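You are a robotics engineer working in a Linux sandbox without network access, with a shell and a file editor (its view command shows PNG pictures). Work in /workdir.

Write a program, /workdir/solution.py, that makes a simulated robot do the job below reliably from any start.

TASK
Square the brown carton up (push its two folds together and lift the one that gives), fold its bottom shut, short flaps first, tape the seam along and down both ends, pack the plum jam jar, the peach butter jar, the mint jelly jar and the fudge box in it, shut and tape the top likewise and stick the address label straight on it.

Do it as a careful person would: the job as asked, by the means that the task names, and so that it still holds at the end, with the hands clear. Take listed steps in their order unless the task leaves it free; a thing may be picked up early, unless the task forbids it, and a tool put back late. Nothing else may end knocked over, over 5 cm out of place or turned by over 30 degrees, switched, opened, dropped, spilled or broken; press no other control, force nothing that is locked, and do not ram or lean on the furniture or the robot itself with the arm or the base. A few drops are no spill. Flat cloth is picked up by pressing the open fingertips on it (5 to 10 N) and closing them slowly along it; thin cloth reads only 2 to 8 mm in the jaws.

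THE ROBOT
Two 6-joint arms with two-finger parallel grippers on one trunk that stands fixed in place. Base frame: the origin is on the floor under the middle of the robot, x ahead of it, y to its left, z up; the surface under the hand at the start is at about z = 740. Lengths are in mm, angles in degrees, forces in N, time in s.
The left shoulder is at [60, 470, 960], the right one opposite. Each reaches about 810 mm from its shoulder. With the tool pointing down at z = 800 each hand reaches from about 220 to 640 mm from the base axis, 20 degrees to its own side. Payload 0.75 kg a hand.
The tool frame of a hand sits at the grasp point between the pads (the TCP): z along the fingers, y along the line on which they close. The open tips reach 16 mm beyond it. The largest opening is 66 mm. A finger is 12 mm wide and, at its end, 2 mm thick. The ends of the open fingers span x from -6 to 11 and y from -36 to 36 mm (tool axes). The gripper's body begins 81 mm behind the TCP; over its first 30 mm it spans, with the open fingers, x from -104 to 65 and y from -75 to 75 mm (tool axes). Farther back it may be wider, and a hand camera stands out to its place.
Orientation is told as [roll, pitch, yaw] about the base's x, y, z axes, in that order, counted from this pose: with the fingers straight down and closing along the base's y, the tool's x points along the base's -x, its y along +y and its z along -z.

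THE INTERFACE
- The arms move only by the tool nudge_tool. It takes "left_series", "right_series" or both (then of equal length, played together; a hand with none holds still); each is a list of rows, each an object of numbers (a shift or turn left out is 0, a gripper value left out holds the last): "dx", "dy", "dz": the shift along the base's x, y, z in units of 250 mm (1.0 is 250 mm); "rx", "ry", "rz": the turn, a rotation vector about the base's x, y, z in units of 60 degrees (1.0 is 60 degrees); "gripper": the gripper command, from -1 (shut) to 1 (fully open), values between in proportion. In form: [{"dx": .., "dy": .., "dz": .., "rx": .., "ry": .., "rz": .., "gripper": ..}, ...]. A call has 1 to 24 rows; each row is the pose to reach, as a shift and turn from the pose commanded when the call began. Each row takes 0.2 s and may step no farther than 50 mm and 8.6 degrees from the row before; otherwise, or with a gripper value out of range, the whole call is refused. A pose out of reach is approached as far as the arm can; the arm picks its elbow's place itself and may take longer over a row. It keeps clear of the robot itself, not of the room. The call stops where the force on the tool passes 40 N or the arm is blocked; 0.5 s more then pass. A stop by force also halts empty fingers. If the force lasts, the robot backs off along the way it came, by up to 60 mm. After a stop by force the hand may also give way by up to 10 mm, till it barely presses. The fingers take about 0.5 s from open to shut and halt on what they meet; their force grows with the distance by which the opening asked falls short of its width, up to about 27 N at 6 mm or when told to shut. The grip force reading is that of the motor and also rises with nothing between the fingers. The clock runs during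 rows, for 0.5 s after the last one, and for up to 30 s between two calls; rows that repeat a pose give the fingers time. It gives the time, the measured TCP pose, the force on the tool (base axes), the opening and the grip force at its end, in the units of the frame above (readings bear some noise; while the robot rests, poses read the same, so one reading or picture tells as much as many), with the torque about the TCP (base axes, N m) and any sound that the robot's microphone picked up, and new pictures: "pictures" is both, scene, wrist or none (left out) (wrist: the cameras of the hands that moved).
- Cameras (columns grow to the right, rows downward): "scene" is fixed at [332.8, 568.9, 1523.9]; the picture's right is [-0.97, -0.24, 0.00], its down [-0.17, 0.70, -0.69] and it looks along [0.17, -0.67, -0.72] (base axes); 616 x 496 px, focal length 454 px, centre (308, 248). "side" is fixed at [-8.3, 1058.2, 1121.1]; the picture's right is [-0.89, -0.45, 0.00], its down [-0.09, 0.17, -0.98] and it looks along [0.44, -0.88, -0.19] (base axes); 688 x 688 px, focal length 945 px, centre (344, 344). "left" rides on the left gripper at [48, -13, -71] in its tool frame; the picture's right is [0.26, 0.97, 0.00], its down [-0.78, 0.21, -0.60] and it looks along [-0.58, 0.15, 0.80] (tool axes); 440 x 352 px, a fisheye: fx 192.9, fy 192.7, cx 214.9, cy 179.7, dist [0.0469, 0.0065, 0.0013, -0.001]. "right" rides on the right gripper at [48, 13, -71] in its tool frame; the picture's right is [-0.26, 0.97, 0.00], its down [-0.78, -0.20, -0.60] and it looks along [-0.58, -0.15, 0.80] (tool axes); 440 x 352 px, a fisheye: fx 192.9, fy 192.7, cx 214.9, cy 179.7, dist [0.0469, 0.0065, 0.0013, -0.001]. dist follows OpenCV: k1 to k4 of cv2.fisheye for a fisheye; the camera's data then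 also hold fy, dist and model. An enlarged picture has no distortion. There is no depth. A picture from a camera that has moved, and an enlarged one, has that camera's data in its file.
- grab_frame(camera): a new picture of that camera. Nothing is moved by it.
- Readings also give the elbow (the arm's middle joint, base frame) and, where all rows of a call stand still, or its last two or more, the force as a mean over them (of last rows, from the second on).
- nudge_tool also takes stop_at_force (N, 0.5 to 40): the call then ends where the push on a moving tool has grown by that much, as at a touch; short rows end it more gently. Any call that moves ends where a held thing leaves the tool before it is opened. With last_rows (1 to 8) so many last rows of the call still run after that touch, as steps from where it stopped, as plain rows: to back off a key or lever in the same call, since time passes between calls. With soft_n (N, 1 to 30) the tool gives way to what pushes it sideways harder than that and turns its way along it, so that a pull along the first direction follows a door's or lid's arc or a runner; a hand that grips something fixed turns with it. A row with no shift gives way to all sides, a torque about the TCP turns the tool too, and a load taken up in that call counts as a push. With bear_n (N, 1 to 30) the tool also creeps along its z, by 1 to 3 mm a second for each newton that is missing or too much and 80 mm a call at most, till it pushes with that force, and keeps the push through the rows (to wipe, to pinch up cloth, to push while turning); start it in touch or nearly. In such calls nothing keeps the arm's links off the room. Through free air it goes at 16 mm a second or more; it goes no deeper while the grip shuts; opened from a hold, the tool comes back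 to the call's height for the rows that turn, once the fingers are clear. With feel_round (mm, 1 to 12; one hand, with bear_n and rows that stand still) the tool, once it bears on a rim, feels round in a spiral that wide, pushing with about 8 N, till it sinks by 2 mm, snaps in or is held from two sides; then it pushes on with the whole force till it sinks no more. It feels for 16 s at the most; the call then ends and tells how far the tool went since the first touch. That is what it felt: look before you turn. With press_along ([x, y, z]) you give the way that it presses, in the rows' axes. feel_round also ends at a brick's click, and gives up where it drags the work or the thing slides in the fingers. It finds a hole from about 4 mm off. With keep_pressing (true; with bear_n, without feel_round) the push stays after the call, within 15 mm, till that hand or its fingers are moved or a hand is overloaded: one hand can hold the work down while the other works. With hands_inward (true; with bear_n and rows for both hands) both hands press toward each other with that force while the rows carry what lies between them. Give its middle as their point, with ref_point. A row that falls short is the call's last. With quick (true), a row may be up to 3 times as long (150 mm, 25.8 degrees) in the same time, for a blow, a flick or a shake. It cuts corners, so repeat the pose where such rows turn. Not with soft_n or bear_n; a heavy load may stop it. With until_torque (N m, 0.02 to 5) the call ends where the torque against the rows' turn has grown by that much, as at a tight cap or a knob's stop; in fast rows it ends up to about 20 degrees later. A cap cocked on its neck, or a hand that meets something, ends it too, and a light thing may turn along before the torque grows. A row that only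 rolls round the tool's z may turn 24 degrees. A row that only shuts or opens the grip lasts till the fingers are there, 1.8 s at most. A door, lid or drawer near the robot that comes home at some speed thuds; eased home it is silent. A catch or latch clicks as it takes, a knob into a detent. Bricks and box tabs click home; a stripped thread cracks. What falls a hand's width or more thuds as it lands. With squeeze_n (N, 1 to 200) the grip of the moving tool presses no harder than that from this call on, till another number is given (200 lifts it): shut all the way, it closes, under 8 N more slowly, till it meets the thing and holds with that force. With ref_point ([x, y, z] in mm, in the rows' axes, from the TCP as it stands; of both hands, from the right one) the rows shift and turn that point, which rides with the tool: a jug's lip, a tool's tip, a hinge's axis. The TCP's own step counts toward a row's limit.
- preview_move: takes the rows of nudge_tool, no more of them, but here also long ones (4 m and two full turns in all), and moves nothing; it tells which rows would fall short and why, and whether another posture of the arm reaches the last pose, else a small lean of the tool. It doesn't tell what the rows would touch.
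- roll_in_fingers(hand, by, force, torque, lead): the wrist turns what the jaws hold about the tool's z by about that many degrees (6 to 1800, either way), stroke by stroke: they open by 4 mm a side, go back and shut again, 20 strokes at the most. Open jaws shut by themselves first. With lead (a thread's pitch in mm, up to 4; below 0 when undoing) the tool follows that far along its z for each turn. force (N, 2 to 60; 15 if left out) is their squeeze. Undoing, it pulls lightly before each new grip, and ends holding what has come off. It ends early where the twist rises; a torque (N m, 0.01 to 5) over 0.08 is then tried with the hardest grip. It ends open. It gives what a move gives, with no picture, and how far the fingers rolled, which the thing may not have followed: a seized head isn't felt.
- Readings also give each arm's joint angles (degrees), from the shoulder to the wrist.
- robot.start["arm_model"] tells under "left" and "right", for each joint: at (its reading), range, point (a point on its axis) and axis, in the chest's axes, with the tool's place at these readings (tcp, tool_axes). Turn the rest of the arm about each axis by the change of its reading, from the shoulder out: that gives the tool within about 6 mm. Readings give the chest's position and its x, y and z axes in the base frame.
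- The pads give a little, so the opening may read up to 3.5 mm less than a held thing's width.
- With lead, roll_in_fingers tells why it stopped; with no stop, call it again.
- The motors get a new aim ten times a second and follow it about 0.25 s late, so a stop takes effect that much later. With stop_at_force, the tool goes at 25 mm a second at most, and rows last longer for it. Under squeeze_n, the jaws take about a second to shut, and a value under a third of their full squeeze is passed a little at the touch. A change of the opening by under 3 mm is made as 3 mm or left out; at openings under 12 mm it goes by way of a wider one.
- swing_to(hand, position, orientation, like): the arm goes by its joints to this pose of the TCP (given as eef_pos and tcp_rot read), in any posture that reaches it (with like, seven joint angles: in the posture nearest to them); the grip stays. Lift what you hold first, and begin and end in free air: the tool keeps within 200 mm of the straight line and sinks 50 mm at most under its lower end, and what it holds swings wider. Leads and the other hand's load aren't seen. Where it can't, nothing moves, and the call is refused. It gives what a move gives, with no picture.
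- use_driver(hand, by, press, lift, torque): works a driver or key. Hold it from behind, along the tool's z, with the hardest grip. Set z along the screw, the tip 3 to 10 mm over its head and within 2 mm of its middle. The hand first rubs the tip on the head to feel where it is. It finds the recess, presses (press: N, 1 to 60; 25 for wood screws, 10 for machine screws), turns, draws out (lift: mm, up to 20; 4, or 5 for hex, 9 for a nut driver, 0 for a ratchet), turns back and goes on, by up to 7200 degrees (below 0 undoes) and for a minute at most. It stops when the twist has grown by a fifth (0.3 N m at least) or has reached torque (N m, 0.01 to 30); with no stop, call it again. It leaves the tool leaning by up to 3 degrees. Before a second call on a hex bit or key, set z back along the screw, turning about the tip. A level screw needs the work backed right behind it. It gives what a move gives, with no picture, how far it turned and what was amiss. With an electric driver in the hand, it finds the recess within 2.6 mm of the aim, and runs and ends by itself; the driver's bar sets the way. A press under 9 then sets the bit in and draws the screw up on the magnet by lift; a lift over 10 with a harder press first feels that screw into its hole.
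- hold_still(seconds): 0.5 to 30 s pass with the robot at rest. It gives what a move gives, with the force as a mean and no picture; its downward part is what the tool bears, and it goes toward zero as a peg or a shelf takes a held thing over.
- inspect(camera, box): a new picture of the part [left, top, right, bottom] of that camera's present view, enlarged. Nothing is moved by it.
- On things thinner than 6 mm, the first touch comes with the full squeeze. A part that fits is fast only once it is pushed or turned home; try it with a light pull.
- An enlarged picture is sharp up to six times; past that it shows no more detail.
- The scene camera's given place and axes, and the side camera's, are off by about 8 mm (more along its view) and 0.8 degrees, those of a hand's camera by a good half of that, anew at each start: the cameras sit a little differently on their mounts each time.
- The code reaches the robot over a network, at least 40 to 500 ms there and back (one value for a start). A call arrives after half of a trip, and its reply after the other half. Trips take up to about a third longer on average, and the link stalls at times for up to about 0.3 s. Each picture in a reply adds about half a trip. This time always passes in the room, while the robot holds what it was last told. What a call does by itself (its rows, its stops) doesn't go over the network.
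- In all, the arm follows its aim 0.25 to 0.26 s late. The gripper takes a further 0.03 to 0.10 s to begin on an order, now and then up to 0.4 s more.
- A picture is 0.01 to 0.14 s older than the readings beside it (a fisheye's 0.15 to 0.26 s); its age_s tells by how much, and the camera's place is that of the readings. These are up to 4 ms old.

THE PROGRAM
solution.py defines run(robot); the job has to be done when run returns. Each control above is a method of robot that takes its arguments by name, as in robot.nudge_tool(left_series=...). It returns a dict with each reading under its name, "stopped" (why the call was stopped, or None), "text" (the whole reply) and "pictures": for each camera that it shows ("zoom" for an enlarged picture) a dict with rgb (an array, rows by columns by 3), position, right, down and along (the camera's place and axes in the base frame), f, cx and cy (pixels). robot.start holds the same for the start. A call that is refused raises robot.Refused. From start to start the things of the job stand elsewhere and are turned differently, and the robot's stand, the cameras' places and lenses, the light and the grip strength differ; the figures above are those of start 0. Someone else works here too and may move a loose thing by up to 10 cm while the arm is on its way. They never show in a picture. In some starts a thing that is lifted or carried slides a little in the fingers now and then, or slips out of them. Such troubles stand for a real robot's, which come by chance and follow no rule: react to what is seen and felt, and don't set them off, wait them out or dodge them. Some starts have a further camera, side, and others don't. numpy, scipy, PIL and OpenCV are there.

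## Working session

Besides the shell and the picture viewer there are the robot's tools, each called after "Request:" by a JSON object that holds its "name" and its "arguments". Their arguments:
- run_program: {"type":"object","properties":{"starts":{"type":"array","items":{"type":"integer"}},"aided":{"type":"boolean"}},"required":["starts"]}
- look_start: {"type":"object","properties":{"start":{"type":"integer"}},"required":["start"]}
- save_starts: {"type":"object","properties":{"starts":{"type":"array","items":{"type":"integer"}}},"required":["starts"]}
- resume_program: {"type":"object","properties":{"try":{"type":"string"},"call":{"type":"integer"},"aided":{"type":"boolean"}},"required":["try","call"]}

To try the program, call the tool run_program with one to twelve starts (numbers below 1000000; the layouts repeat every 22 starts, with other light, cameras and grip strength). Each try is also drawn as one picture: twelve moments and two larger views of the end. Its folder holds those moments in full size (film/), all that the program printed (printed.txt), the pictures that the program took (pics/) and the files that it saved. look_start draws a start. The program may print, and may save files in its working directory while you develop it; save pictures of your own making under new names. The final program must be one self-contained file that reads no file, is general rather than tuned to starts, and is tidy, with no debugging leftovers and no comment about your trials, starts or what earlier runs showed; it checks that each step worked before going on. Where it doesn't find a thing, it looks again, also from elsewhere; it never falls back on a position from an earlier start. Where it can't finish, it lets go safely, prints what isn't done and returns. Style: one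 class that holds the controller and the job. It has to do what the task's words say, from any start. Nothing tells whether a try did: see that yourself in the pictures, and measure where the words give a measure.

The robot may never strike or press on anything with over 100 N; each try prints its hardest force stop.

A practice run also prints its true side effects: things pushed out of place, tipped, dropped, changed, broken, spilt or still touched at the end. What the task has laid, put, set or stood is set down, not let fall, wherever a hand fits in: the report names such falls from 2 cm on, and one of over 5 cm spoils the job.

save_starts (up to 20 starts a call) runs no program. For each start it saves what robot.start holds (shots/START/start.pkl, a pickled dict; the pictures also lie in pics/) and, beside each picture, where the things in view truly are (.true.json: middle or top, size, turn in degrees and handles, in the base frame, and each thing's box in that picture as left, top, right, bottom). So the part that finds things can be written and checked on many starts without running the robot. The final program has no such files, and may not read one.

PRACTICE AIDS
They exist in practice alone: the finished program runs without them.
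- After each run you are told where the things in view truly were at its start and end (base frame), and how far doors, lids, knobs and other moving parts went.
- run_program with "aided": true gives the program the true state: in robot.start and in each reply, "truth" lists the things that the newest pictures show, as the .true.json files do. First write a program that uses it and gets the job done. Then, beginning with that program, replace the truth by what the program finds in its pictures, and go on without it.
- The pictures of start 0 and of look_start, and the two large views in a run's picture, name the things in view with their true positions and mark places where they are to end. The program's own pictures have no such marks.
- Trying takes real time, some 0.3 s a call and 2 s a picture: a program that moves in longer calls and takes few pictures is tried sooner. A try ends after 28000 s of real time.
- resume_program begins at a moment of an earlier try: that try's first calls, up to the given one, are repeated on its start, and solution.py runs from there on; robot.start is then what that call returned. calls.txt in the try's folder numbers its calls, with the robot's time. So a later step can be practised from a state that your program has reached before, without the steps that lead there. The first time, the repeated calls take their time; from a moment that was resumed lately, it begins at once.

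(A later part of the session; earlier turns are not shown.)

```bash
cd /workdir && cat src/a_geometry.py src/b_control.py
```

```text
"""Builds a flat carton up, packs it, tapes it shut and labels it.

Lengths are in mm and angles in degrees. A pose is a pair (position, rotation matrix) in the
base frame; a waypoint may add the opening of the jaws as a third item.
"""
import contextlib
import itertools
import math
import re

import cv2
import numpy as np
from scipy.optimize import least_squares, minimize
from scipy.spatial.transform import Rotation


def vec(*values):
    return np.array(values, float)


X, Y, Z = np.eye(3)
DOWN = np.diag([-1., 1., -1.])
SIGN = {'left': 1, 'right': -1}
SIDE = {k: side for side, k in SIGN.items()}
SHOULDER = {'left': vec(60, 470, 960), 'right': vec(60, -470, 960)}
UPPER_ARM, FOREARM, HAND, FINGERTIP = 305.9, 300., 199.7, 16.
FINGER_TAPER = 18
JOINT_LOW = vec(-175, -104, 2, -175, -105, -175)
JOINT_HIGH = vec(175, 70, 178, 175, 126, 175)
# Friction and sag leave each joint within this band round its command, before any load.
PLAY_LOW = vec(-.12, -.3, -.05, -.2, 0, -.17)
PLAY_HIGH = vec(.15, .75, .75, .2, .3, .15)
TABLE = 740.
PLATFORM = 185, 835  # front edge and top of the robot's own stand


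def unit(v):
    v = np.asarray(v, float)
    return v / np.linalg.norm(v, axis=-1, keepdims=True)


def cos_sin(angle):
    return math.cos(math.radians(angle)), math.sin(math.radians(angle))


def bearing(v):
    return math.degrees(math.atan2(v[1], v[0]))


def wrap(angle, period=360):
    return (angle + period / 2) % period - period / 2


def rx(angle):
    c, s = cos_sin(angle)
    return np.array([[1, 0, 0], [0, c, -s], [0, s, c]])


def ry(angle):
    c, s = cos_sin(angle)
    return np.array([[c, 0, s], [0, 1, 0], [-s, 0, c]])


def rz(angle):
    c, s = cos_sin(angle)
    return np.array([[c, -s, 0], [s, c, 0], [0, 0, 1]])


def from_rotvec(v):
    return Rotation.from_rotvec(v, degrees=True).as_matrix()


def to_rotvec(rot):
    return Rotation.from_matrix(rot).as_rotvec(degrees=True)


def blend(a, b, t):
    return a[0] + (b[0] - a[0]) * t, from_rotvec(to_rotvec(b[1] @ a[1].T) * t) @ a[1]


def apart(a, b):
    """Distance and angle between two poses."""
    return np.linalg.norm(a[0] - b[0]), np.linalg.norm(to_rotvec(a[1] @ b[1].T))


def hand(heading, pitch=90, roll=0):
    """Fingers pointing along `heading`, `pitch` below level, rolled about their own axis.

    Unrolled, the jaws close on a level line and the camera hangs on the near, lower side.
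    """
    return rz(heading) @ ry(pitch - 90) @ DOWN @ rz(roll)


def tips_at(point, rot, *opening):
    return (point - rot[:, 2] * FINGERTIP, rot) + opening


def forward(side, q):
    k = -SIGN[side]
    waist = rz(k * q[0])
    elbow = SHOULDER[side] + waist @ ry(q[1] - 78.79) @ X * UPPER_ARM
    forearm = waist @ ry(q[1] + q[2] - 90)
    end = forearm @ rx(k * q[3]) @ ry(q[4]) @ rx(k * q[5])
    rot = np.c_[-end[:, 2], end[:, 1], end[:, 0]]
    return elbow + forearm[:, 0] * FOREARM + rot[:, 2] * HAND, rot


def inverse(side, point, rot):
    """Joint angles for both postures of the wrist; a wrist out of reach is drawn in."""
    k = -SIGN[side]
    wrist = point - rot[:, 2] * HAND - SHOULDER[side]
    d = min(np.linalg.norm(wrist), UPPER_ARM + FOREARM - 1)
    rise = math.degrees(math.atan2(wrist[2], math.hypot(wrist[0], wrist[1])))
    up = math.degrees(math.acos((UPPER_ARM**2 + d * d - FOREARM**2) / (2 * UPPER_ARM * d)))
    down = math.degrees(math.acos((FOREARM**2 + d * d - UPPER_ARM**2) / (2 * FOREARM * d)))
    arm = [k * bearing(wrist), 78.79 - rise - up, 11.21 + up + down]
    m = (rz(bearing(wrist)) @ ry(down - rise)).T @ np.c_[rot[:, 2], rot[:, 1], -rot[:, 0]]
    bend = math.degrees(math.acos(np.clip(m[0, 0], -1, 1)))
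    first, last = bearing((-m[2, 0], m[1, 0])), bearing((m[0, 2], m[0, 1]))
    return [vec(*arm, k * first, bend, k * last),
            vec(*arm, k * wrap(first + 180), -bend, k * wrap(last + 180))]


def joint_room(q):
    return min((q - JOINT_LOW).min(), (JOINT_HIGH - q).min())


def reach(side, point, rot):
    return np.linalg.norm(point - rot[:, 2] * HAND - SHOULDER[side])


def shoulder_load(q, payload):
    """Torque in N m that the arm and a payload in kg put on the shoulder."""
    upper, fore = UPPER_ARM * cos_sin(q[1] - 78.79)[0], FOREARM * cos_sin(q[1] + q[2] - 90)[0]
    tool = (ry(q[1] + q[2] - 90) @ rx(q[3]) @ ry(q[4]))[0, 0]
    return (2.29 * upper + 1.42 * fore + 100 * tool + payload * (upper + fore + HAND * tool)) / 102


def within_reach(side, pose):
    """The pose, with the hand leant toward its shoulder as far as the arm needs."""
    point, rot = pose[:2]
    for _ in range(30):
        if reach(side, point, rot) < 590:
            break
        rot = from_rotvec(2 * unit(np.cross(rot[:, 2], point - SHOULDER[side]))) @ rot
    return (point, rot) + pose[2:]


def hand_outline(side, pose, opening):
    """Points on fingers, rail, cameras and wrist, for keeping the hand off things."""
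    half = [(x * k, opening / 2 + y, z) for k in (1, -1)
            for x, y, z in ((6, 2, 16), (15, 13, -12), (24, 24, -40), (22, 24, -72))]
    half += [(x * k, y, z) for k in (1, -1) for x, y, z in (
        (15, 75, -80), (23, 40, -80), (30, 0, -80), (15, 75, -102), (30, 30, -140), (35, 35, -200))]
    half += [(-100, 21, -92), (-110, 21, -118), (-80, 21, -102), (-50, 21, -112)]
    lens = [(x, y - 13 * SIGN[side], z) for y in (-15, 15) for x, z in ((65, -74), (44, -60))]
    return pose[0] + np.r_[half, np.array(half) * (1, -1, 1), lens] @ pose[1].T


def outside(points, x, y, half_x, half_y, rounding):
    """How far points lie outside a rounded rectangle, seen from above."""
    out = np.abs(points[..., :2] - (x, y)) - (half_x, half_y)
    return np.linalg.norm(np.maximum(out, 0), axis=-1) + np.minimum(out.max(-1), 0) - rounding


def level_grid(centre, half_x, half_y, step):
    x, y = (np.arange(-(half // step), half // step + 1) * step for half in (half_x, half_y))
    return np.stack(np.meshgrid(x, y, [0], indexing='ij'), -1)[:, :, 0] + centre


def block_distance(points, blocks, centre, yaw):
    """Least distance from points to a thing made of rounded blocks; below 0 inside it."""
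    local = (points - (*centre[:2], TABLE)) @ rz(yaw)
    least = math.inf
    for *shape, height in blocks:
        least = min(least, np.maximum(outside(local, *shape), local[:, 2] - height).min())
    return least


def rectangle(half_x, half_y, z=0):
    """Points all round a level rectangle."""
    t = np.linspace(-1, 1, 12, endpoint=False)
    ring = np.r_[np.c_[t, t * 0 + 1], np.c_[t * 0 + 1, -t]]
    return np.c_[np.r_[ring, -ring] * (half_x, half_y), np.full(48, z)]


def cuboid(half_x, half_y, low, high):
    return np.array(list(itertools.product((-half_x, half_x), (-half_y, half_y), (low, high))), float)


def cylinder(x, y, radius, low, high):
    return np.array([vec(x, y, z) + rz(a) @ X * radius for a in range(0, 360, 12) for z in (low, high)])


def carton_panels(shape, x, y, yaw, skew=0, *bends):
    """The carton as panels of four corners each, with its walls `skew` off square.

    The bends are those of the upper flaps: the long left and right, the short near and far one.
    """
    if shape == 'flat':
        panels = cuboid(121, HALF_FLAT, 2, 9)[np.array([(0, 2, 4, 6), (1, 3, 5, 7)])]
    elif shape == 'tube':
        c, s = cos_sin(90 - skew)
        ring = [(102, 1), (102 - 149 * c, 2 + 149 * s), (-102 - 149 * c, 2 + 149 * s), (-102, 1)]
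        panels = [[(end, *corner) for end in (-121, 121) for corner in pair]
                  for pair in zip(ring, ring[1:] + ring[:1])]
    elif shape == 'lying':
        panels = cuboid(86, 76, 0, 206)[np.array(
            [(0, 1, 2, 3), (0, 1, 4, 5), (2, 3, 6, 7), (1, 3, 5, 7), (0, 2, 4, 6)])]
    else:
        panels = []
        for turn, bend in zip((0, 180, 90, 270), bends):
            hinge, half, top = (HALF_LENGTH, 76, -4) if turn % 180 else (HALF_WIDTH, 103, 0)
            top += RIMS[shape] - TABLE
            c, s = cos_sin(bend)
            wall = [(end, hinge + 1.5, z) for z in (0, top) for end in (-half, half)]
            flap = [(end, hinge - r * s + c, top + r * c + s)
                    for r in (0, 73) for end in (3 - half, half - 3)]
            panels += list([wall, flap] @ rz(turn).T)
        panels = panels @ np.array([X, Y + X * cos_sin(skew)[1], Z])
    return panels @ rz(yaw).T + (x, y, TABLE)


def on_flap(hinge, angle, radius, out=0):
    """Distance from the carton's middle, and height, of a point on the outer face of a flap."""
    c, s = cos_sin(angle)
    return hinge - radius * s + (2 + out) * c, radius * c + (2 + out) * s


CARTON, GUN, FEEDER, FUDGE = 'brown carton', 'tape gun', 'label feeder', 'fudge box'
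LABEL, STUCK = 'address label', 'label on the carton'
TAPES = {'inverted': 'tape on the bottom', 'upright': 'tape on the top'}
JARS = 'plum jam jar', 'peach butter jar', 'mint jelly jar'
ITEMS = *JARS, FUDGE
# Each thing as rounded blocks: x and y of the middle, half length, half width, rounding, height.
BLOCKS = {'flat': [(0, 0, 122, 174, 0, 12)], 'tube': [(0, -15, 122, 118, 0, 152)],
          'inverted': [(0, 0, 103, 76, 0, 245)], 'lying': [(0, 0, 86, 76, 0, 206)],
          'upright': [(0, 0, 103, 76, 0, 174)],
          GUN: [(36, 8, 0, 0, 54, 58), (-90, -16, 68, 14, 0, 48), (60, -30, 94, 32, 0, 58)],
          FEEDER: [(0, 0, 60, 59, 0, 76)], LABEL: [(0, 0, 38, 57, 0, 76)],
          FUDGE: [(0, 0, 40, 22.5, 0, 40)], **{jar: [(0, 0, 0, 0, 26, 66)] for jar in JARS}}
# For each shape of the carton: the height of its walls' top.
RIMS = {'flat': TABLE, 'tube': TABLE, 'inverted': 911, 'lying': 946, 'upright': 840}
# Tints against the table: warmth (red over blue), redness and brightness, as logarithms.
BROWN, ORANGE, RED, GOLD = (.45, 0, 0), (.9, 0, -.25), (.85, .8, -.35), (.35, 0, .25)
WHITE, CREAM, SLATE, SHADE = (-.08, 0, .45), (.08, 0, .4), (-.1, 0, -.35), (.45, 0, -.5)
# How each thing looks from above: layers of (height, [rounded rectangle and its tint]).
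PATTERNS = {
    CARTON: [(749, [(0, 0, 122, 174, 0, BROWN), (86, 27, 36, 2.5, 0, SHADE),
                    (-86, 27, 36, 2.5, 0, SHADE)])],
    GUN: [(796, [(36, 8, 0, 0, 53, ORANGE), (36, 8, 0, 0, 37, RED)]),
          (779, [(-93, -17, 65, 12, 0, RED)])],
    LABEL: [(815, [(0, 26, 52, 52, 0, SLATE), (0, 0, 38, 57, 0, WHITE), (0, -14, 33, 6.5, 0, RED)])],
    STUCK: [(840, [(0, 0, 38, 57, 0, vec(*WHITE) - BROWN), (0, -14, 33, 6.5, 0, vec(*RED) - BROWN)])],
    **{tape: [(RIMS[shape], [(0, 0, 100, 24, 0, vec(*ORANGE) - BROWN)])] for shape, tape in TAPES.items()},
    FUDGE: [(780, [(0, 0, 40, 22.5, 0, RED), (0, 0, 40, 15.5, 0, CREAM)])],
    **{jar: [(806, [(0, 0, 0, 0, 25, GOLD), (0, 0, 0, 0, 17, WHITE)])] for jar in JARS}}
GLASS = dict(zip(JARS, ((.18, .3, -.95), (.95, .05, -.55), (.08, -.68, -.55))))
# What tells a colour: sums of warmth, redness and brightness with these weights exceed a bound.
SIGNS = {RED: [(0, 1, 0, .45)], ORANGE: [(1, 0, 0, .5), (0, -1, 0, -.45)],
         BROWN: [(1, 0, 0, .25), (0, -1, 0, -.45)], GOLD: [(1, 0, 0, .17), (-1, 0, 0, -.78), (0, -1, 0, -.15)],
         **dict(zip(GLASS.values(), ([(0, 1.3, -.25, .3)], [(1, 0, 0, .7)], [(-.3, -1, 0, .22)])))}
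LIKENESS = {CARTON: .4, GUN: .4, LABEL: .33, STUCK: .45, FUDGE: .5, **dict.fromkeys(JARS, .46)}
WHOLE_TABLE = vec(510, -40, TABLE), (270, 600)
TABLE_GRID = level_grid(WHOLE_TABLE[0], 280, 660, 5)
WIDTHS = {GUN: 23, FUDGE: 44, **{jar: 52 for jar in JARS}}
HALF_LENGTH, HALF_WIDTH, HALF_FLAT, BOTTOM = 101.5, 74.5, 174., 7
PACK_PITCH = 62
SEAM = -25  # the seam's heading at which the right arm bears the gun best
HOLDING = hand(-75, 38, 180)
# The gun's frame: from the handle's middle toward the roller, toward the roll, and across.
GUN_CENTRE, ROLL, ROLLER = vec(94.3, 17.2, 0), vec(130, 25, 0), vec(234, -35, 0)
GUN_GRIP = vec(46, 0, -1), hand(180, 84)
# The coloured parts of the things that can fall over; a part without a colour only hides others.
SOLIDS = {GUN: [(RED, cuboid(65, 10, -15, 15)), (ORANGE, cylinder(130, 25, 53, -27, 28)),
                (RED, cylinder(130, 25, 37, 27, 27)), (RED, cylinder(130, 25, 37, -26, -26)),
                (None, vec((55, -25, -28), (55, 25, -28), (150, 30, -28), (240, -25, -28), (235, -48, -28)))],
          **{jar: [(GLASS[jar], cylinder(0, 0, 26, -33, 21)), (GOLD, cylinder(0, 0, 25, 22, 33)),
                   (None, cylinder(0, 0, 17, 33, 33))] for jar in JARS}}
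# How these things can rest: their turn, and the height of their middle.
RESTS = {GUN: {None: (np.eye(3), 29), 'flipped': (rx(180), 26), 'standing': (ry(-20.5) @ rx(-90), 49)},
         **dict.fromkeys(JARS, {None: (np.eye(3), 33), 'lying': (ry(90), 26)})}
# For each shape of the carton: likely skews and bends.
LIKELY = {'flat': [()], 'tube': [(80,), (50,), (15,)], 'lying': [()], **dict.fromkeys(
    ('inverted', 'upright'),
    [(0, 0, 0, 0, 0), (0, 0, 0, 85, 85), (0, 50, 50, 90, 90), (0, 88, 88, 90, 90)])}
# Joint angles from which a hand's camera sees the table, with every joint well exercised.
TOUR = np.array([
    (50, -15, 125, -45, 40, -115), (75, 25, 75, -65, 100, -120), (45, 15, 70, -15, 45, -160),
    (25, -15, 130, 60, 20, -160), (50, -25, 140, -45, 20, -40), (60, -20, 155, -130, 55, -15),
    (60, 25, 65, -30, 90, -15), (35, 0, 80, -10, 80, 35), (55, 35, 35, -15, 100, 50),
    (25, 35, 40, 50, 95, 40), (-5, 20, 60, 30, 110, -20), (-35, -35, 150, 85, 80, 40),
    (0, 15, 90, 0, 110, -70), (-10, -10, 110, 0, 100, 0), (0, -15, 105, 0, 70, 0)], float)


class Unfinished(Exception):
    """A step could not be done."""


class Mishap(Unfinished):
    """Something went wrong that another try may mend."""


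class Slipped(Mishap):
    """A held thing left the fingers."""


def expect(condition, trouble):
    if not condition:
        raise Mishap(trouble)


class CartonPacker:
    """Controls both arms and does the job with them."""

    def __init__(self, robot):
        self.robot = robot
        self.reply, self.sounds = robot.start, []
        # Per arm: 6 joint offsets, 3 shoulder shifts, 3 camera shifts, 3 camera turns.
        self.errors = {side: np.zeros(15) for side in SIGN}
        self.payload = {side: 0. for side in SIGN}
        self.aim, self.play, self.trim = {}, {}, {}
        self.restart_from_readings(*SIGN)
        self.things, self.table = {}, None
        self.table_tint = {side: np.zeros(3) for side in SIGN}
        self.shape, self.skew, self.bends, self.seen_at = 'flat', 0, (), None
        self.floor, self.fold_height, self.views = {1: 0, -1: 0}, 5.3, []
        self.flat_place = self.swept = self.gun_grip = self.held = self.lost = self.taped = None
        self.tries, self.packed, self.way_back = 0, {}, []
        self.gun_home = self.gun_place = None  # where it is to end, and where it lies meanwhile

    # ------------------------------------------------------------------ arms

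    def call(self, control, **arguments):
        self.reply = control(**arguments)
        for line in re.findall('heard: (.*)', self.reply['text']):
            self.sounds += line.split(', ')

    def joints(self, side):
        return np.delete(vec(*self.reply[side + '_joint angles']), 2)

    def true_pose(self, side, q):
        point, rot = forward(side, q + self.errors[side][:6])
        return point + self.errors[side][6:9], rot

    def pose(self, side):
        return self.true_pose(side, self.joints(side))

    def goal(self, side):
        return self.true_pose(side, self.aim[side])

    def opening(self, side):
        return self.reply[side + '_opening']

    def force(self, side):
        return vec(*self.reply[side + '_contact_force'])

    def torque(self, side):
        return vec(*self.reply[side + '_wrist_torque'])

    def postures(self, side, pose):
        error = self.errors[side]
        return [q - error[:6] for q in inverse(side, pose[0] - error[6:9], pose[1])]

    def nearest(self, side, pose, q):
        return min(self.postures(side, pose), key=lambda other: np.abs(other - q).sum())

    def play_band(self, side, q):
        load = shoulder_load(q, self.payload[side]) * vec(0, 1, 0, 0, 0, 0)
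        return PLAY_LOW + .08 * load, PLAY_HIGH + .2 * load

    def command(self, side, q, play):
        return forward(side, np.clip(q - play - self.trim[side], JOINT_LOW + .3, JOINT_HIGH - .3))

    def plan_rows(self, paths, speed, turn):
        """Cuts straight paths into rows of (joints, play, command, opening) for each hand."""
        state = {s: (self.aim[s], self.play[s], self.command(s, self.aim[s], self.play[s]))
                 for s in paths}
        begin = {s: self.goal(s) for s in paths}
        rows = []
        for waypoints in zip(*paths.values()):
            ends = dict(zip(paths, waypoints))
            spans = [apart(ends[s], begin[s]) for s in paths]
            count = math.ceil(max(max(d / speed, a / turn) for d, a in spans) * 5 - .01) or 1
            for i in range(1, count + 1):
                after = {}
                for s in paths:
                    q = self.nearest(s, blend(begin[s], ends[s], i / count), state[s][0])
                    play = np.clip(state[s][1] - 15 * (q - state[s][0]), *self.play_band(s, q))
                    after[s] = q, play, self.command(s, q, play)
                spans = [apart(after[s][2], state[s][2]) for s in paths]
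                parts = math.ceil(max(max(d / 48, a / 8.2) for d, a in spans)) or 1
                for j in range(1, parts + 1):
                    rows.append({s: (*after[s][:2], blend(state[s][2], after[s][2], j / parts),
                                     ends[s][2:]) for s in paths})
                state = after
            begin = ends
        return rows

    def move(self, speed=150., turn=35., hold=0, options=None, **paths):
        """Moves one hand or both through waypoints, and raises Mishap if they can't get there."""
        rows = self.plan_rows(paths, speed, turn)
        rows += rows[-1:] * hold
        for first in range(0, len(rows), 24):
            chunk, series = rows[first:first + 24], {}
            for s in paths:
                origin, axes = self.command(s, self.aim[s], self.play[s])
                series[s + '_series'] = []
                for _, _, (point, rot), opening in (row[s] for row in chunk):
                    values = np.r_[(point - origin) / 250, to_rotvec(rot @ axes.T) / 60,
                                   np.clip(np.divide(opening, 33) - 1, -1, 1)]
                    names = 'dx', 'dy', 'dz', 'rx', 'ry', 'rz', 'gripper'
                    series[s + '_series'].append(dict(zip(names, values.tolist())))
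            self.call(self.robot.nudge_tool, **series, **(options or {}))
            self.check_stop()
            if 'out of reach' in self.reply['text']:
                self.restart_from_readings(*paths)
                return expect(all(apart(self.pose(s), paths[s][-1])[0] < 25 for s in paths),
                              'a pose was out of reach')
            for s in paths:
                self.aim[s], self.play[s] = chunk[-1][s][:2]

    def check_stop(self):
        reason = self.reply['stopped']
        if reason:
            self.restart_from_readings(*SIGN)
            raise (Slipped if 'left the tool' in reason else Mishap)(reason)

    def restart_from_readings(self, *sides):
        """At the start, and after a stop, the robot holds its hands where they stand."""
        for side in sides:
            self.aim[side], self.trim[side] = self.joints(side), np.zeros(6)
            self.play[side] = sum(self.play_band(side, self.aim[side])) / 2

    def go(self, side, *waypoints, **how):
        self.move(**{side: waypoints}, **how)

    def both(self, path, **how):
        """Moves both hands; `path` gives the waypoints for 1 (left) and -1 (right)."""
        self.move(**{side: path(k) for side, k in SIGN.items()}, **how)

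    def shifted(self, side, shift, *opening):
        point, rot = self.goal(side)
        return (point + shift, rot) + opening

    def shift(self, side, shift, *opening, **how):
        self.go(side, self.shifted(side, shift, *opening), **how)

    def grip(self, side, opening, **options):
        self.go(side, self.shifted(side, 0, opening), hold=2, options=options)

    def retrim(self, side, trim):
        self.aim[side] = self.aim[side] + trim - self.trim[side]
        self.trim[side] = trim

    def settle(self, *sides, within=1.5):
        """In free air: takes out what the soft joints have left of a move."""
        goals, trims = {s: self.goal(s) for s in sides}, dict(self.trim)
        misses = dict.fromkeys(sides, math.inf)
        for attempt in range(3):
            before, misses = misses, {s: apart(self.pose(s), goals[s])[0] for s in sides}
            blocked = [s for s in sides if misses[s] > max(5, .85 * before[s])]
            off = blocked or [s for s in sides if misses[s] > within and attempt < 2]
            if not off:
                break
            for s in off:
                self.retrim(s, trims[s] if blocked else self.trim[s] + self.joints(s) - self.aim[s])
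            self.move(**{s: [goals[s]] for s in off})
            if blocked:
                self.trace('! blocked', off)
                break

    def give(self, side):
        """How far a hand stands above its goal: the harder it presses, the farther."""
        return self.pose(side)[0][2] - self.goal(side)[0][2]

    def tips(self, side):
        point, rot = self.pose(side)
        return point + rot[:, 2] * FINGERTIP

    def span(self):
        return np.linalg.norm(self.tips('left') - self.tips('right'))

    def lower(self, side, height, **how):
        """Goes on down until the hand, as measured, is at this height."""
        self.shift(side, Z * (height - self.pose(side)[0][2]), speed=40, **how)

    def swing_joints(self, side, q):
        point, rot = forward(side, q)
        angles = Rotation.from_matrix(rot @ DOWN).as_euler('xyz', degrees=True)
        self.call(self.robot.swing_to, hand=side, position=point.tolist(),
                  orientation=angles.tolist(), like=np.insert(q, 2, 0).tolist())
        self.check_stop()
        self.aim[side] = self.joints(side)
        self.play[side] = np.clip(self.aim[side] - q, *self.play_band(side, q))
        self.trim[side] = self.aim[side] - q - self.play[side]

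    def ease(self, side, q, poses):
        """How far the joints keep from their limits, and the wrist from straight, along a path."""
        least = math.inf
        for a, b in zip(poses, poses[1:]):
            for t in np.linspace(0, 1, 7):
                q = min((q + wrap(other - q) for other in self.postures(side, blend(a, b, t))),
                        key=lambda other: np.abs(other - q).sum())
                least = min(least, joint_room(q), 3 * abs(q[4]))
        return least

    def clearance(self, points, but=()):
        """Least distance from these points to the things on the table."""
        return min((block_distance(points, BLOCKS[self.shape if name == CARTON else name], *place)
                    for name, place in self.things.items() if name not in but), default=math.inf)

    def hand_room(self, side, q):
        return self.clearance(hand_outline(side, self.true_pose(side, q), 66))

    def sweeps_clear(self, side, a, b):
        """Whether the hand keeps off the things on the table while its joints go from a to b."""
        rooms = [self.hand_room(side, a + (b - a) * t) for t in np.linspace(0, 1, 15)]
        return min(rooms) > min(35, rooms[0] - 2, rooms[-1] - 2)

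    def swing(self, side, pose, *then, flipped=False):
        """Goes to a pose through free air, in the posture that suits the poses that follow."""
        end, other = self.postures(side, pose)
        if flipped or then and (self.ease(side, end, (pose, *then))
                                < min(15, self.ease(side, other, (pose, *then)))):
            end = other
        start, away = self.goal(side), vec(0, SIGN[side] * 40, 50)
        for out, back in sorted(itertools.product(range(4), repeat=2), key=sum):
            leave = within_reach(side, (start[0] + away * out, start[1]))
            arrive = within_reach(side, (pose[0] + away * back, pose[1]))
            q = self.nearest(side, arrive, end) if back else end
            if joint_room(q) < -2 and back or not self.sweeps_clear(
                    side, self.nearest(side, leave, self.aim[side]), q):
                continue
            if apart(leave, self.goal(side))[0] > 1:
                self.go(side, leave)
            try:
                self.swing_joints(side, q)
            except self.robot.Refused:
                continue
            if back:
                self.go(side, pose[:2])
            return
        raise Mishap(f'the {side} arm found no free way')

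    def turn_to(self, side, pose):
        """Takes what is held, well above the table, steadily to a pose joint by joint."""
        start, end = self.aim[side], self.postures(side, pose)[0]
        self.go(side, *[self.true_pose(side, start + (end - start) * t) for t in np.linspace(0, 1, 16)[1:]])

    def rise(self, side, height=910):
        self.go(side, within_reach(side, self.shifted(side, Z * max(0, height - self.goal(side)[0][2]))))

    def let_go(self, side, opening):
        self.grip(side, opening, squeeze_n=200)
        self.payload[side] = 0

    def inside(self, point):
        """Whether a point lies in the upright carton, or over it."""
        return self.shape == 'upright' and block_distance(
            vec(*point[:2], TABLE)[None], BLOCKS['upright'], *self.things[CARTON]) < 0

    def back_off(self, side):
        """Opens a hand a little and takes it up and aside; out of the open carton, straight up."""
        with contextlib.suppress(Mishap):
            self.go(side, self.pose(side))
            self.let_go(side, self.opening(side) + 14)
        point, rot = self.goal(side)
        clear = Z * max(25, 950 - point[2]) if self.inside(self.tips(side)) else Z * 25 - rot[:, 2] * 30
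        for shift in (clear, Y * SIGN[side] * 50 + Z * max(50, 1010 - point[2])):
            with contextlib.suppress(Mishap):
                self.go(side, within_reach(side, (point + shift, rot)), speed=80)
```

```bash
cd /workdir && cat src/d_see.py src/e_fit.py src/j_find.py
```

```text
    # ------------------------------------------------------------------ seeing

    def unhidden(self, view):
        """Where a picture shows the room, and not the fingers or the rim of the lens."""
        rows, columns = view['rgb'].shape[:2]
        mask = np.zeros((rows, columns), np.uint8)
        cv2.circle(mask, (round(view['cx']), round(view['cy'])), 215, 1, -1)
        point, rot = self.true_pose(view['side'], view['joints'])
        for k in (1, -1):
            rings = np.array([[(x * half, k * (view['opening'] / 2 + y), z)
                               for x in (1, 0, -1) for y in (-2, thick)]
                              for z in np.linspace(19, -73, 14)
                              for half, thick in [np.minimum(vec(8, 4) + (16 - z) * vec(.32, .4), 27)]])
            pixels = self.project(view, point + rings @ rot.T).astype(np.int32)
            for pair in zip(pixels, pixels[1:]):
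                cv2.fillConvexPoly(mask, cv2.convexHull(np.vstack(pair)), 0)
        return mask.astype(np.float32)

    def tints(self, view):
        """The picture as warmth, redness, brightness and a fourth layer that is 1 where it counts."""
        if 'tints' not in view:
            red, green, blue = np.moveaxis(np.log(view['rgb'].astype(np.float32) + 6), 2, 0)
            mask, light = self.unhidden(view), (red + green + blue) / 3
            around = cv2.blur(light * mask, (101, 101)) / (cv2.blur(mask, (101, 101)) + 1e-6)
            view['tints'] = np.dstack([red - blue, 1.7 * (.58 * red - green + .42 * blue),
                                       light - around, mask])
        return view['tints'] - np.append(self.table_tint[view['side']], 0).astype(np.float32)

    def sample(self, view, image, points):
        """What an image of this view holds at a two-dimensional array of points."""
        return cv2.remap(image, self.project(view, points).astype(np.float32), None, cv2.INTER_LINEAR)

    def balance_colours(self, views):
        """Takes the table's own tint, as each camera shows it, for neutral."""
        table = level_grid(vec(480, 0, TABLE), 160, 560, 20)
        for side in SIGN:
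            seen = np.vstack([self.sample(view, self.tints(view), table).reshape(-1, 4)
                              for view in views if view['side'] == side])
            self.table_tint[side] += np.median(seen[seen[:, 3] > .99, :3], axis=0) * (1, 1, 0)

    def top_view(self, views, grid):
        """The tints of a level grid of points, from the views that see each point best."""
        total = np.zeros(grid.shape[:2] + (4,))
        for view in views:
            seen = self.sample(view, self.tints(view), grid)
            ray = view['eye'] - grid
            weight = (seen[..., 3] > .99) * (1e5 * ray[..., 2] / np.linalg.norm(ray, axis=2)**3 / 300)**2
            total += seen * weight[..., None]
        return (total[..., :3] / (total[..., 3:] + 1e-9)).astype(np.float32)

    @staticmethod
    def likeness(top, shapes, yaw, step):
        """For each point of a top view, how well a pattern laid there correlates with it."""
        size = max(math.hypot(abs(x) + a, abs(y) + b) + r for x, y, a, b, r, _ in shapes) + 12
        grid = level_grid(0, size, size, step) @ rz(yaw)
        pattern, mask = np.zeros(grid.shape, np.float32), np.zeros(grid.shape[:2], np.float32)
        for *shape, tint in shapes:
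            distance = outside(grid, *shape)
            pattern += np.clip(.5 - distance / (step + 1), 0, 1)[..., None] * (tint - pattern)
            mask = np.maximum(mask, distance < size / 8)
        mask /= mask.sum()
        pattern -= (pattern * mask[..., None]).sum((0, 1))
        product = sum(cv2.filter2D(top[..., i], -1, pattern[..., i] * mask) for i in range(3))
        variance = (cv2.filter2D(top * top, -1, mask) - cv2.filter2D(top, -1, mask)**2).sum(2)
        expected = (pattern**2 * mask[..., None]).sum()
        return product / np.sqrt(expected * (np.maximum(variance, 0) + expected / 8))

    @staticmethod
    def roundness(top, step):
        """For each point of a top view, how well the edges round it run as those of a jar's lid."""
        dx, dy = np.gradient(cv2.GaussianBlur(top, (0, 0), 1.2 / step), step, axis=(0, 1))
        edges = ((dx + 1j * dy)**2).sum(2) / ((dx**2 + dy**2).sum(2) + .012**2)
        places = level_grid(0, 30, 30, step) @ (1, 1j, 0)
        rings = sum(np.exp(-((abs(places) - radius) / 2.2)**2) for radius in (18, 25))
        rings = rings / rings.sum() * np.exp(2j * np.angle(places))
        return cv2.filter2D(edges.real.copy(), -1, rings.real) + cv2.filter2D(edges.imag.copy(), -1, rings.imag)

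    def match_pattern(self, name, views, centre, span, yaws, step, avoid=()):
        """The (likeness, place, yaw) that fits a thing's pattern best within a span of a centre."""
        margin = 225 if name == CARTON else 175 if name == GUN else 100
        floor = BOTTOM * (name in ITEMS and self.inside(centre))
        grid = level_grid(vec(*centre[:2], floor), span[0] + margin, span[1] + margin, step)
        allowed = outside(grid, *centre[:2], *span, 0) <= 0
        for place in avoid:
            allowed &= outside(grid, *place[:2], 0, 0, 45) > 0
        layers = [(self.top_view(views, grid + Z * z), shapes) for z, shapes in PATTERNS[name]]
        more = []
        if name in JARS:  # a lid is round, and bright right out to its rim
            more = [self.roundness(layers[0][0], step)]
            rim = np.abs(outside(level_grid(0, 25, 25, step), 0, 0, 0, 0, 20.5)) < 3.5
            allowed &= cv2.filter2D(layers[0][0][..., 2], -1, rim / rim.sum()) > -.2
        best = -1, centre, 0
        for yaw in yaws:
            fits = allowed * np.mean([self.likeness(*layer, yaw, step) for layer in layers] + more, axis=0)
            if fits.max() > best[0]:
                best = fits.max(), grid[np.unravel_index(fits.argmax(), fits.shape)], yaw
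        return best

    def locate(self, name, views, centre, span, yaws, avoid=()):
        """The same, first roughly and then to the millimetre."""
        step = 5 if name in (CARTON, GUN) else 3
        _, centre, yaw = self.match_pattern(name, views, centre, span, yaws, step, avoid)
        yaws = [0] if name in JARS else yaw + np.arange(-6, 6.1, 1.5)
        fit, centre, yaw = self.match_pattern(name, views, centre, (9, 9), yaws, step / 3)
        return fit, vec(*centre[:2], PATTERNS[name][0][0]), yaw

    def clear_of_hands(self, view):
        """Where a picture shows neither hand."""
        mask, side = self.tints(view)[..., 3].copy(), SIDE[-SIGN[view['side']]]
        other = hand_outline(side, self.true_pose(side, view['other']), 30)
        if ((other - view['eye']) @ view['axes'][:, 2]).min() > 30:
            cv2.fillConvexPoly(mask, cv2.convexHull(self.project(view, other).astype(np.int32)), 0)
        return mask

    def evidence(self, view, colour):
        """Per pixel: 1 where it has the colour, -1 where it has not, 0 where a hand hides it."""
        tints = self.tints(view)
        telling = self.clear_of_hands(view)
        if colour in GLASS.values():  # a label or a gleam tells nothing
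            telling *= tints[..., 2] < .15
        return tints[..., 3] * np.maximum(self.has_colour(tints, colour), -telling)

    @staticmethod
    def has_colour(tints, colour):
        signs = np.array(SIGNS[colour], np.float32)
        return np.clip((tints[..., :3] @ signs[:, :3].T - signs[:, 3]).min(-1) / .13, -1, 1)

    def outline_score(self, views, solids, margin):
        """A function that tells how well the outlines of (colour, corners) solids fit the views.

        The views are resampled as plain cameras that frame the given solids with a margin.
        """
        frames, colours = [], sorted({colour for colour, _ in solids if colour})
        for view in views:
            rays = np.vstack([corners for _, corners in solids]) - view['eye']
            along = unit(unit(rays).mean(0))
            right = unit(np.cross(view['axes'][:, 1], along))
            axes = np.c_[right, np.cross(along, right), along]
            focal = 160 / min(np.abs(rays @ axes[:, :2] / (rays @ axes[:, 2:])).max() + margin, 1.7)
            grid = view['eye'] + level_grid(Z * focal, 160, 160, 1).swapaxes(0, 1) @ axes.T
            layers = [self.sample(view, self.evidence(view, colour), grid) for colour in colours]
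            for layer in layers:
                known = np.abs(layer)
                layer -= .6 * known * cv2.blur(layer, (21, 21)) / (cv2.blur(known, (21, 21)) + 1e-3)
            frames.append((view['eye'], axes, focal, layers))

        def score(solids):
            total = area = 0
            for eye, axes, focal, layers in frames:
                canvas = np.zeros((321, 321), np.uint8)
                for colour, corners in sorted(solids, key=lambda solid: -math.dist(solid[1].mean(0), eye)):
                    local = (corners - eye) @ axes
                    pixels = 16 * (local[:, :2] * focal / np.maximum(local[:, 2:], 5) + 160)
                    cv2.fillConvexPoly(canvas, cv2.convexHull(pixels.astype(np.int32)),
                                       colours.index(colour) + 1 if colour else 0, shift=4)
                for i, layer in enumerate(layers):
                    covered = layer[canvas == i + 1]
                    total, area = total + covered.sum(), area + np.abs(covered).sum()
            return total, total / (area + 1)
        return score

    def edge_score(self, views, blur):
        """A function that tells how well the visible edges of panels lie on edges in the views."""
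        slopes, along = [], np.linspace(.06, .94, 9)[:, None]
        for view in views:
            smooth = cv2.GaussianBlur(self.tints(view)[..., :3], (0, 0), blur) * blur
            down, right = np.gradient(smooth, axis=(0, 1))
            slopes.append(np.dstack([(right**2).sum(2), 2 * (right * down).sum(2), (down**2).sum(2),
                                     cv2.erode(self.clear_of_hands(view), np.ones((5, 5)))]))

        def score(panels):
            begin, end = (panels[:, corners].reshape(-1, 1, 3) for corners in ([0, 0, 3, 3], [1, 2, 1, 2]))
            points, sides = begin + (end - begin) * along, panels[:, 1:3] - panels[:, :1]
            normals = unit(np.cross(sides[:, :1], sides[:, 1:]))
            to_panel = np.linalg.inv(np.concatenate([sides, normals], 1))
            local, total = (points.reshape(-1, 3) - panels[:, :1]) @ to_panel, 0
            for view, slope in zip(views, slopes):
                eye = (view['eye'] - panels[:, :1]) @ to_panel
                hit = eye + (local - eye) * eye[..., 2:] / (eye - local + 1e-9)[..., 2:]
                hidden = ((local[..., 2] * np.sign(eye[..., 2]) < -1)
                          & (np.abs(hit[..., :2] - .5).max(-1) < .495)).any(0)
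                pixels = self.project(view, points).astype(np.float32)
                dx, dy = np.moveaxis(np.gradient(pixels, axis=1), 2, 0)
                xx, xy, yy, seen = np.moveaxis(cv2.remap(slope, pixels, None, cv2.INTER_LINEAR), 2, 0)
                length = np.hypot(dx, dy) + 1e-6
                across = np.sqrt(np.abs(xx * dy * dy - xy * dx * dy + yy * dx * dx)) / length
                total += (seen * length * (across / (across + .1) - .25)).ravel() @ ~hidden
            return total
        return score

    @staticmethod
    def best_fit(score, start, steps):
        """Improves the first values of `start`, as many as there are steps."""
        x, rest = start[:len(steps)], start[len(steps):]
        for scale in (1, .3):
            simplex = x + np.vstack([0 * steps, np.diag(steps * scale)])
            x = minimize(lambda x: -score(np.r_[x, rest]), x, method='Nelder-Mead', options={
                'initial_simplex': simplex, 'xatol': .15, 'fatol': math.inf, 'maxfev': 500}).x
        return np.r_[x, rest]

    def fit_carton(self, views, shape):
        """How well a shape fits, the best values for its panels, and how purely brown they are.

        The outline finds the carton; the edges then give its flaps and its exact place.
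        """
        centre, yaw = self.things[CARTON]
        frame = carton_panels('inverted', *centre[:2], yaw, *LIKELY['inverted'][0])
        outline = self.outline_score(views, [(BROWN, panel) for panel in frame], .25)
        rough, fine = self.edge_score(views, 1.8), self.edge_score(views, .8)

        def brown(x, part=0):
            return outline([(BROWN, panel) for panel in carton_panels(shape, *x)])[part]

        def near(x):
            return brown(x) / 40 + rough(carton_panels(shape, *x))

        def exact(x):
            return fine(carton_panels(shape, *x)) - (x[3]**2 / 2 if len(x) > 4 else 0)

        steps = vec(20, 20, 12, 12)[:4 if shape == 'tube' else 3]
        tried = [vec(centre[0] + x, centre[1] + y, yaw + turn, *rest)
                 for x, y, turn, rest in itertools.product(
                     (0, -55, 55), (0, -55, 55), (0, -30, 30, -60, 60, 90), LIKELY[shape])]
        starts = [max(tried[:len(LIKELY[shape])], key=brown)] + sorted(tried, key=brown)[-3:]
        fits = [self.best_fit(brown, start, steps) for start in starts]
        x = max((np.r_[x[:2], yaw + wrap(x[2] - yaw, 180), x[3:]] for x in fits), key=near)
        for part in (.25, .15):
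            for i in range(4, len(x)):
                x = max((np.r_[x[:i], bend, x[i + 1:]] for bend in range(-15, 121 if i > 5 else 94, 3)),
                        key=near)
            x = self.best_fit(near, x, steps * part)
        x = self.best_fit(exact, x, vec(2, 2, 1, 1.5, 3, 3, 3, 3)[:len(x)])
        return near(x), x, brown(x, 1)

    def fit_gun(self, view):
        """How the hand holds the gun, and how purely the gun's colours fill its outline."""
        point, rot = self.true_pose('right', view['joints'])

        def grip(x):
            return x[:3], from_rotvec(x[3:]) @ GUN_GRIP[1]

        def solids(x):
            place, turn = grip(x)
            return [(colour, point + (corners - place) @ turn @ rot.T) for colour, corners in SOLIDS[GUN][:3]]

        def fit(x):
            return score(solids(x))[0] - 240 * np.log1p(((x - usual) / spread)**2).sum()

        usual, spread = vec(40, 0, -2, 0, -4, 0), vec(80, 3.5, 3.5, 2.5, 5, 80)
        score = self.outline_score([view], solids(usual), .1)
        tried = [usual + (u, 0, 0, 0, pivot, turn) for u, pivot, turn in itertools.product(
            (-16, -8, 0, 8), (-20, -10, 0, 10), (0, 8, 16))]
        x = self.best_fit(fit, max(tried, key=fit), vec(5, 2, 3, 2, 4, 4))
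        return grip(x), score(solids(x))[1]

    def patches(self, name, views, centre, span):
        """The spots where a thing's main colour shows best, apart from the other things."""
        grid = level_grid(vec(*centre[:2], TABLE + 35), *span, 4)
        found = cv2.blur(self.has_colour(self.top_view(views, grid), SOLIDS[name][0][0]), (7, 7))
        while found.max() > -2:
            spot = grid[np.unravel_index(found.argmax(), found.shape)]
            found[outside(grid, *spot[:2], 0, 0, 45) < 0] = -2
            if self.clearance(spot[None], [name, CARTON]) > 0:
                yield spot

    def fit_fallen(self, name, views, centre, span):
        """How distinct the best outline of a thing is, how the thing rests, its middle and its yaw."""
        def solids(x, rest, scale=1):
            turn, height = RESTS[name][rest]
            return [(colour, (corners * scale - corners.mean(0) * (scale - 1) - GUN_CENTRE * (name == GUN))
                     @ (rz(x[2]) @ turn).T + (*x[:2], floor + height)) for colour, corners in SOLIDS[name]]

        fits = []
        for spot in itertools.islice(self.patches(name, views, centre, span), 3):
            floor = TABLE + BOTTOM * self.inside(spot)
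            score = self.outline_score(views, [part for yaw in range(0, 360, 90)
                                               for part in solids((*spot[:2], yaw), None, 1.2)], .15)
            for rest, (_, height) in RESTS[name].items():
                def fit(x):
                    return score(solids(x, rest))[0]

                tried = [vec(*(spot - corners.mean(0))[:2], yaw) for yaw in range(0, 360, 15)
                         for _, corners in solids((0, 0, yaw), rest)[:2]]
                x = max((self.best_fit(fit, start, vec(12, 12, 12))
                         for start in sorted(tried, key=fit)[-2:]), key=fit)
                total, purity = score(solids(x, rest))
                distinct = np.clip(purity - score(solids(x, rest, 1.4))[1], 0, 2.5 * max(purity, 0))
                fits.append((total * distinct, distinct, rest, vec(*x[:2], floor + height), wrap(x[2])))
        return max(fits, key=lambda fit: fit[0])[1:]

    # ------------------------------------------------------------------ finding things

    def tour(self, side, stations):
        """Pictures from those of these joint angles that the arm can get to."""
        views = []
        for q in stations:
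            if self.hand_room(side, q) > 35 and self.sweeps_clear(side, self.aim[side], q):
                with contextlib.suppress(self.robot.Refused):
                    self.swing_joints(side, q)
                    views.append(self.look(side))
        return views

    def survey(self):
        """Looks round with both hands, calibrates the arms from the pictures and finds all things."""
        views = []
        for side in SIGN:
            self.swing_joints(side, TOUR[-1])
        for aside, margin in ((0, .12), (8, .06), (-8, 0)):
            for side in SIGN:
                views += self.tour(side, TOUR + aside * vec(1, 0, 0, 0, 0, 1))
            if self.calibrate(views) > 300:
                self.balance_colours(views)
                if self.find_all(views) > margin:
                    return True
        raise Unfinished('not all things for the job were found')

    def find_all(self, views):
        """Notes where each thing is; gives by how much the poorest find is better than needed."""
        fits = {}
        for name in (CARTON, GUN, LABEL, FUDGE):
            fits[name], centre, yaw = self.locate(name, views, *WHOLE_TABLE, range(0, 360, 10))
            self.put(name, centre, wrap(yaw))
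        lids = []
        for _ in range(7):
            lids.append(self.locate(JARS[0], views, *WHOLE_TABLE, [0], [lid[1] for lid in lids]))
        lids = [(fit - (self.clearance(vec(*centre[:2], TABLE)[None], JARS) < 10), centre,
                 self.glass_tint(views, centre)) for fit, centre, _ in lids]
        for name in JARS:
            fits[name], centre = max(((fit + min(.1, .45 - math.dist(tint, GLASS[name])), centre)
                                      for fit, centre, tint in lids), key=lambda jar: jar[0])
            self.put(name, centre, 0)
        self.things[CARTON][0][2] = TABLE
        self.gun_home = self.gun_place = self.things[GUN]
        self.table = self.top_view(views, TABLE_GRID)
        self.trace('! found', *[f'{name[:4]} {fit:.2f}' for name, fit in fits.items()])
        return min(fit - LIKENESS[name] for name, fit in fits.items())

    def glass_tint(self, views, centre):
        """The tint of a jar's contents, as the views show it from the side."""
        seen = [np.ones((1, 4))]
        for view in views:
            toward = view['eye'] - centre
            wall = np.array([[vec(*centre[:2], z) + rz(bearing(toward) + a) @ X * 25
                              for a in range(-30, 31, 15)] for z in range(750, 791, 8)])
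            if unit(toward)[2] < .8 and np.linalg.norm(toward) < 650:
                seen.append(self.sample(view, self.tints(view), wall).reshape(-1, 4))
        seen = np.vstack(seen)
        seen = seen[seen[:, 3] > .99, :3]
        return np.median(seen[seen[:, 2] <= np.percentile(seen[:, 2], 60)], axis=0)

    def put(self, name, centre, yaw):
        self.things[name] = centre, yaw
        if name == LABEL:
            self.things[FEEDER] = centre + rz(yaw) @ Y * 26, yaw

    def is_bare(self, spot):
        """Whether the survey showed nothing but table round this spot."""
        tints = self.table[outside(TABLE_GRID, *spot[:2], 0, 0, 55) < 0]
        return (np.abs(tints) > (.15, .15, .3)).any(1).mean() < .1

    def still_there(self, name, side):
        """Looks at a thing from where the hand is. False if it has moved; it is then found anew."""
        centre, yaw = self.things[name]
        yaws = [0] if name in JARS else yaw + vec(-6, 0, 6)
        fit, seen, turn = self.locate(name, [self.look(side)], centre, (9, 9), yaws)
        self.trace('! seen', name, round(fit, 2), seen - centre, turn - yaw)
        if fit > LIKENESS[name] and np.linalg.norm((seen - centre)[:2]) < 12:
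            if self.pose(side)[0][2] > seen[2] + 90:
                self.put(name, seen, turn)
            return True
        self.rise(side)
        if self.search(name, side):
            self.lost = name, side
            raise Mishap(f'the {name} had fallen over')
        seen, turn = self.things[name]
        if name == GUN and math.dist(seen[:2], centre[:2]) > 35:
            self.gun_home = self.gun_home[0] + seen - centre, turn
        return False

    def search(self, name, side, span=130):
        """Finds a thing again, near where it was or anywhere. If it has fallen over, tells how."""
        centre, yaw = self.things[name]
        others = [self.things[other][0] for other in JARS if other != name]
        yaws = [0] if name in JARS else yaw + np.arange(0, 360, 10)
        views, area = [], (centre, (span, span))
        for turn in (0, 45, -45, None):
            if turn is None:
                views, area = views + self.tour(side, TOUR), WHOLE_TABLE
            else:
                heading = bearing(centre - SHOULDER[side]) + turn
                back = 160 if turn and not self.inside(centre) else 50
                point = vec(*centre[:2], 1010) - rz(heading) @ X * back
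                point[0] = max(point[0], 270)
                self.swing(side, within_reach(side, (point, hand(heading, 75))))
                self.grip(side, 66)
                views.append(self.look(side))
            fit, seen, turned = self.locate(name, views, *area, yaws, others)
            self.trace('! searched', name, round(fit, 2), seen - centre, turned - yaw)
            if name in RESTS and fit < .6:
                if len(views) < 3:
                    continue
                distinct, rest, *place = self.fit_fallen(name, views, *area)
                self.trace('! fallen', round(distinct, 2), rest, *place)
                if rest and distinct > .5:
                    self.put(name, *place)
                    return rest
            if fit > LIKENESS[name] + .08:
                return self.put(name, seen, turned)
        raise Unfinished(f'the {name} was not found again')

    def watch(self, sides, turn=0):
        """Takes the hands to where they see the carton whole, from above and past their fingers."""
        centre = self.things[CARTON][0]
        target = vec(min(centre[0], 430), .7 * centre[1], TABLE + BLOCKS[self.shape][0][-1] * .55)
        for side in sides:
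            heading = turn - 60 * SIGN[side]
            rot = hand(heading, 60)
            eye = target - hand(heading, 51)[:, 2] * 400
            self.swing(side, within_reach(side, (eye - rot @ vec(48, 0, -71), rot)))
        self.move(**{side: [self.shifted(side, 0, 66)] for side in sides})

    def find_carton(self, *shapes, sides=tuple(SIGN)):
        """Sees which of these shapes the carton has, where it is and how it is bent."""
        if self.seen_at == self.reply['time'] and self.shape in shapes:
            return self.things[CARTON]
        self.views = []
        for turn in (0, 20, -20):
            self.watch(sides, turn)
            self.views += [self.look(side) for side in sides]
            _, x, purity, shape = max((self.fit_carton(self.views, shape) + (shape,) for shape in shapes),
                                      key=lambda fit: fit[0])
            self.trace('! carton', shape, x[:4], x[4:].round(), round(purity, 2))
            if purity > (.3 if shape == 'upright' else .6):
                self.shape, self.skew, self.bends = shape, np.r_[x, 0][3], x[4:]
                self.things[CARTON], self.seen_at = (vec(*x[:2], RIMS[shape]), x[2]), self.reply['time']
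                return self.things[CARTON]
        raise Unfinished('the carton was not found as it should be')

    def measure_gun(self):
        grip, purity = self.fit_gun(self.look('right'))
        self.trace('! grip', grip[0], to_rotvec(grip[1] @ GUN_GRIP[1].T), round(purity, 2))
        if purity > .5:
            pivot = to_rotvec(grip[1] @ GUN_GRIP[1].T)[1]
            self.gun_grip = grip[0] * (1, 0, 1), ry(pivot) @ GUN_GRIP[1]
```

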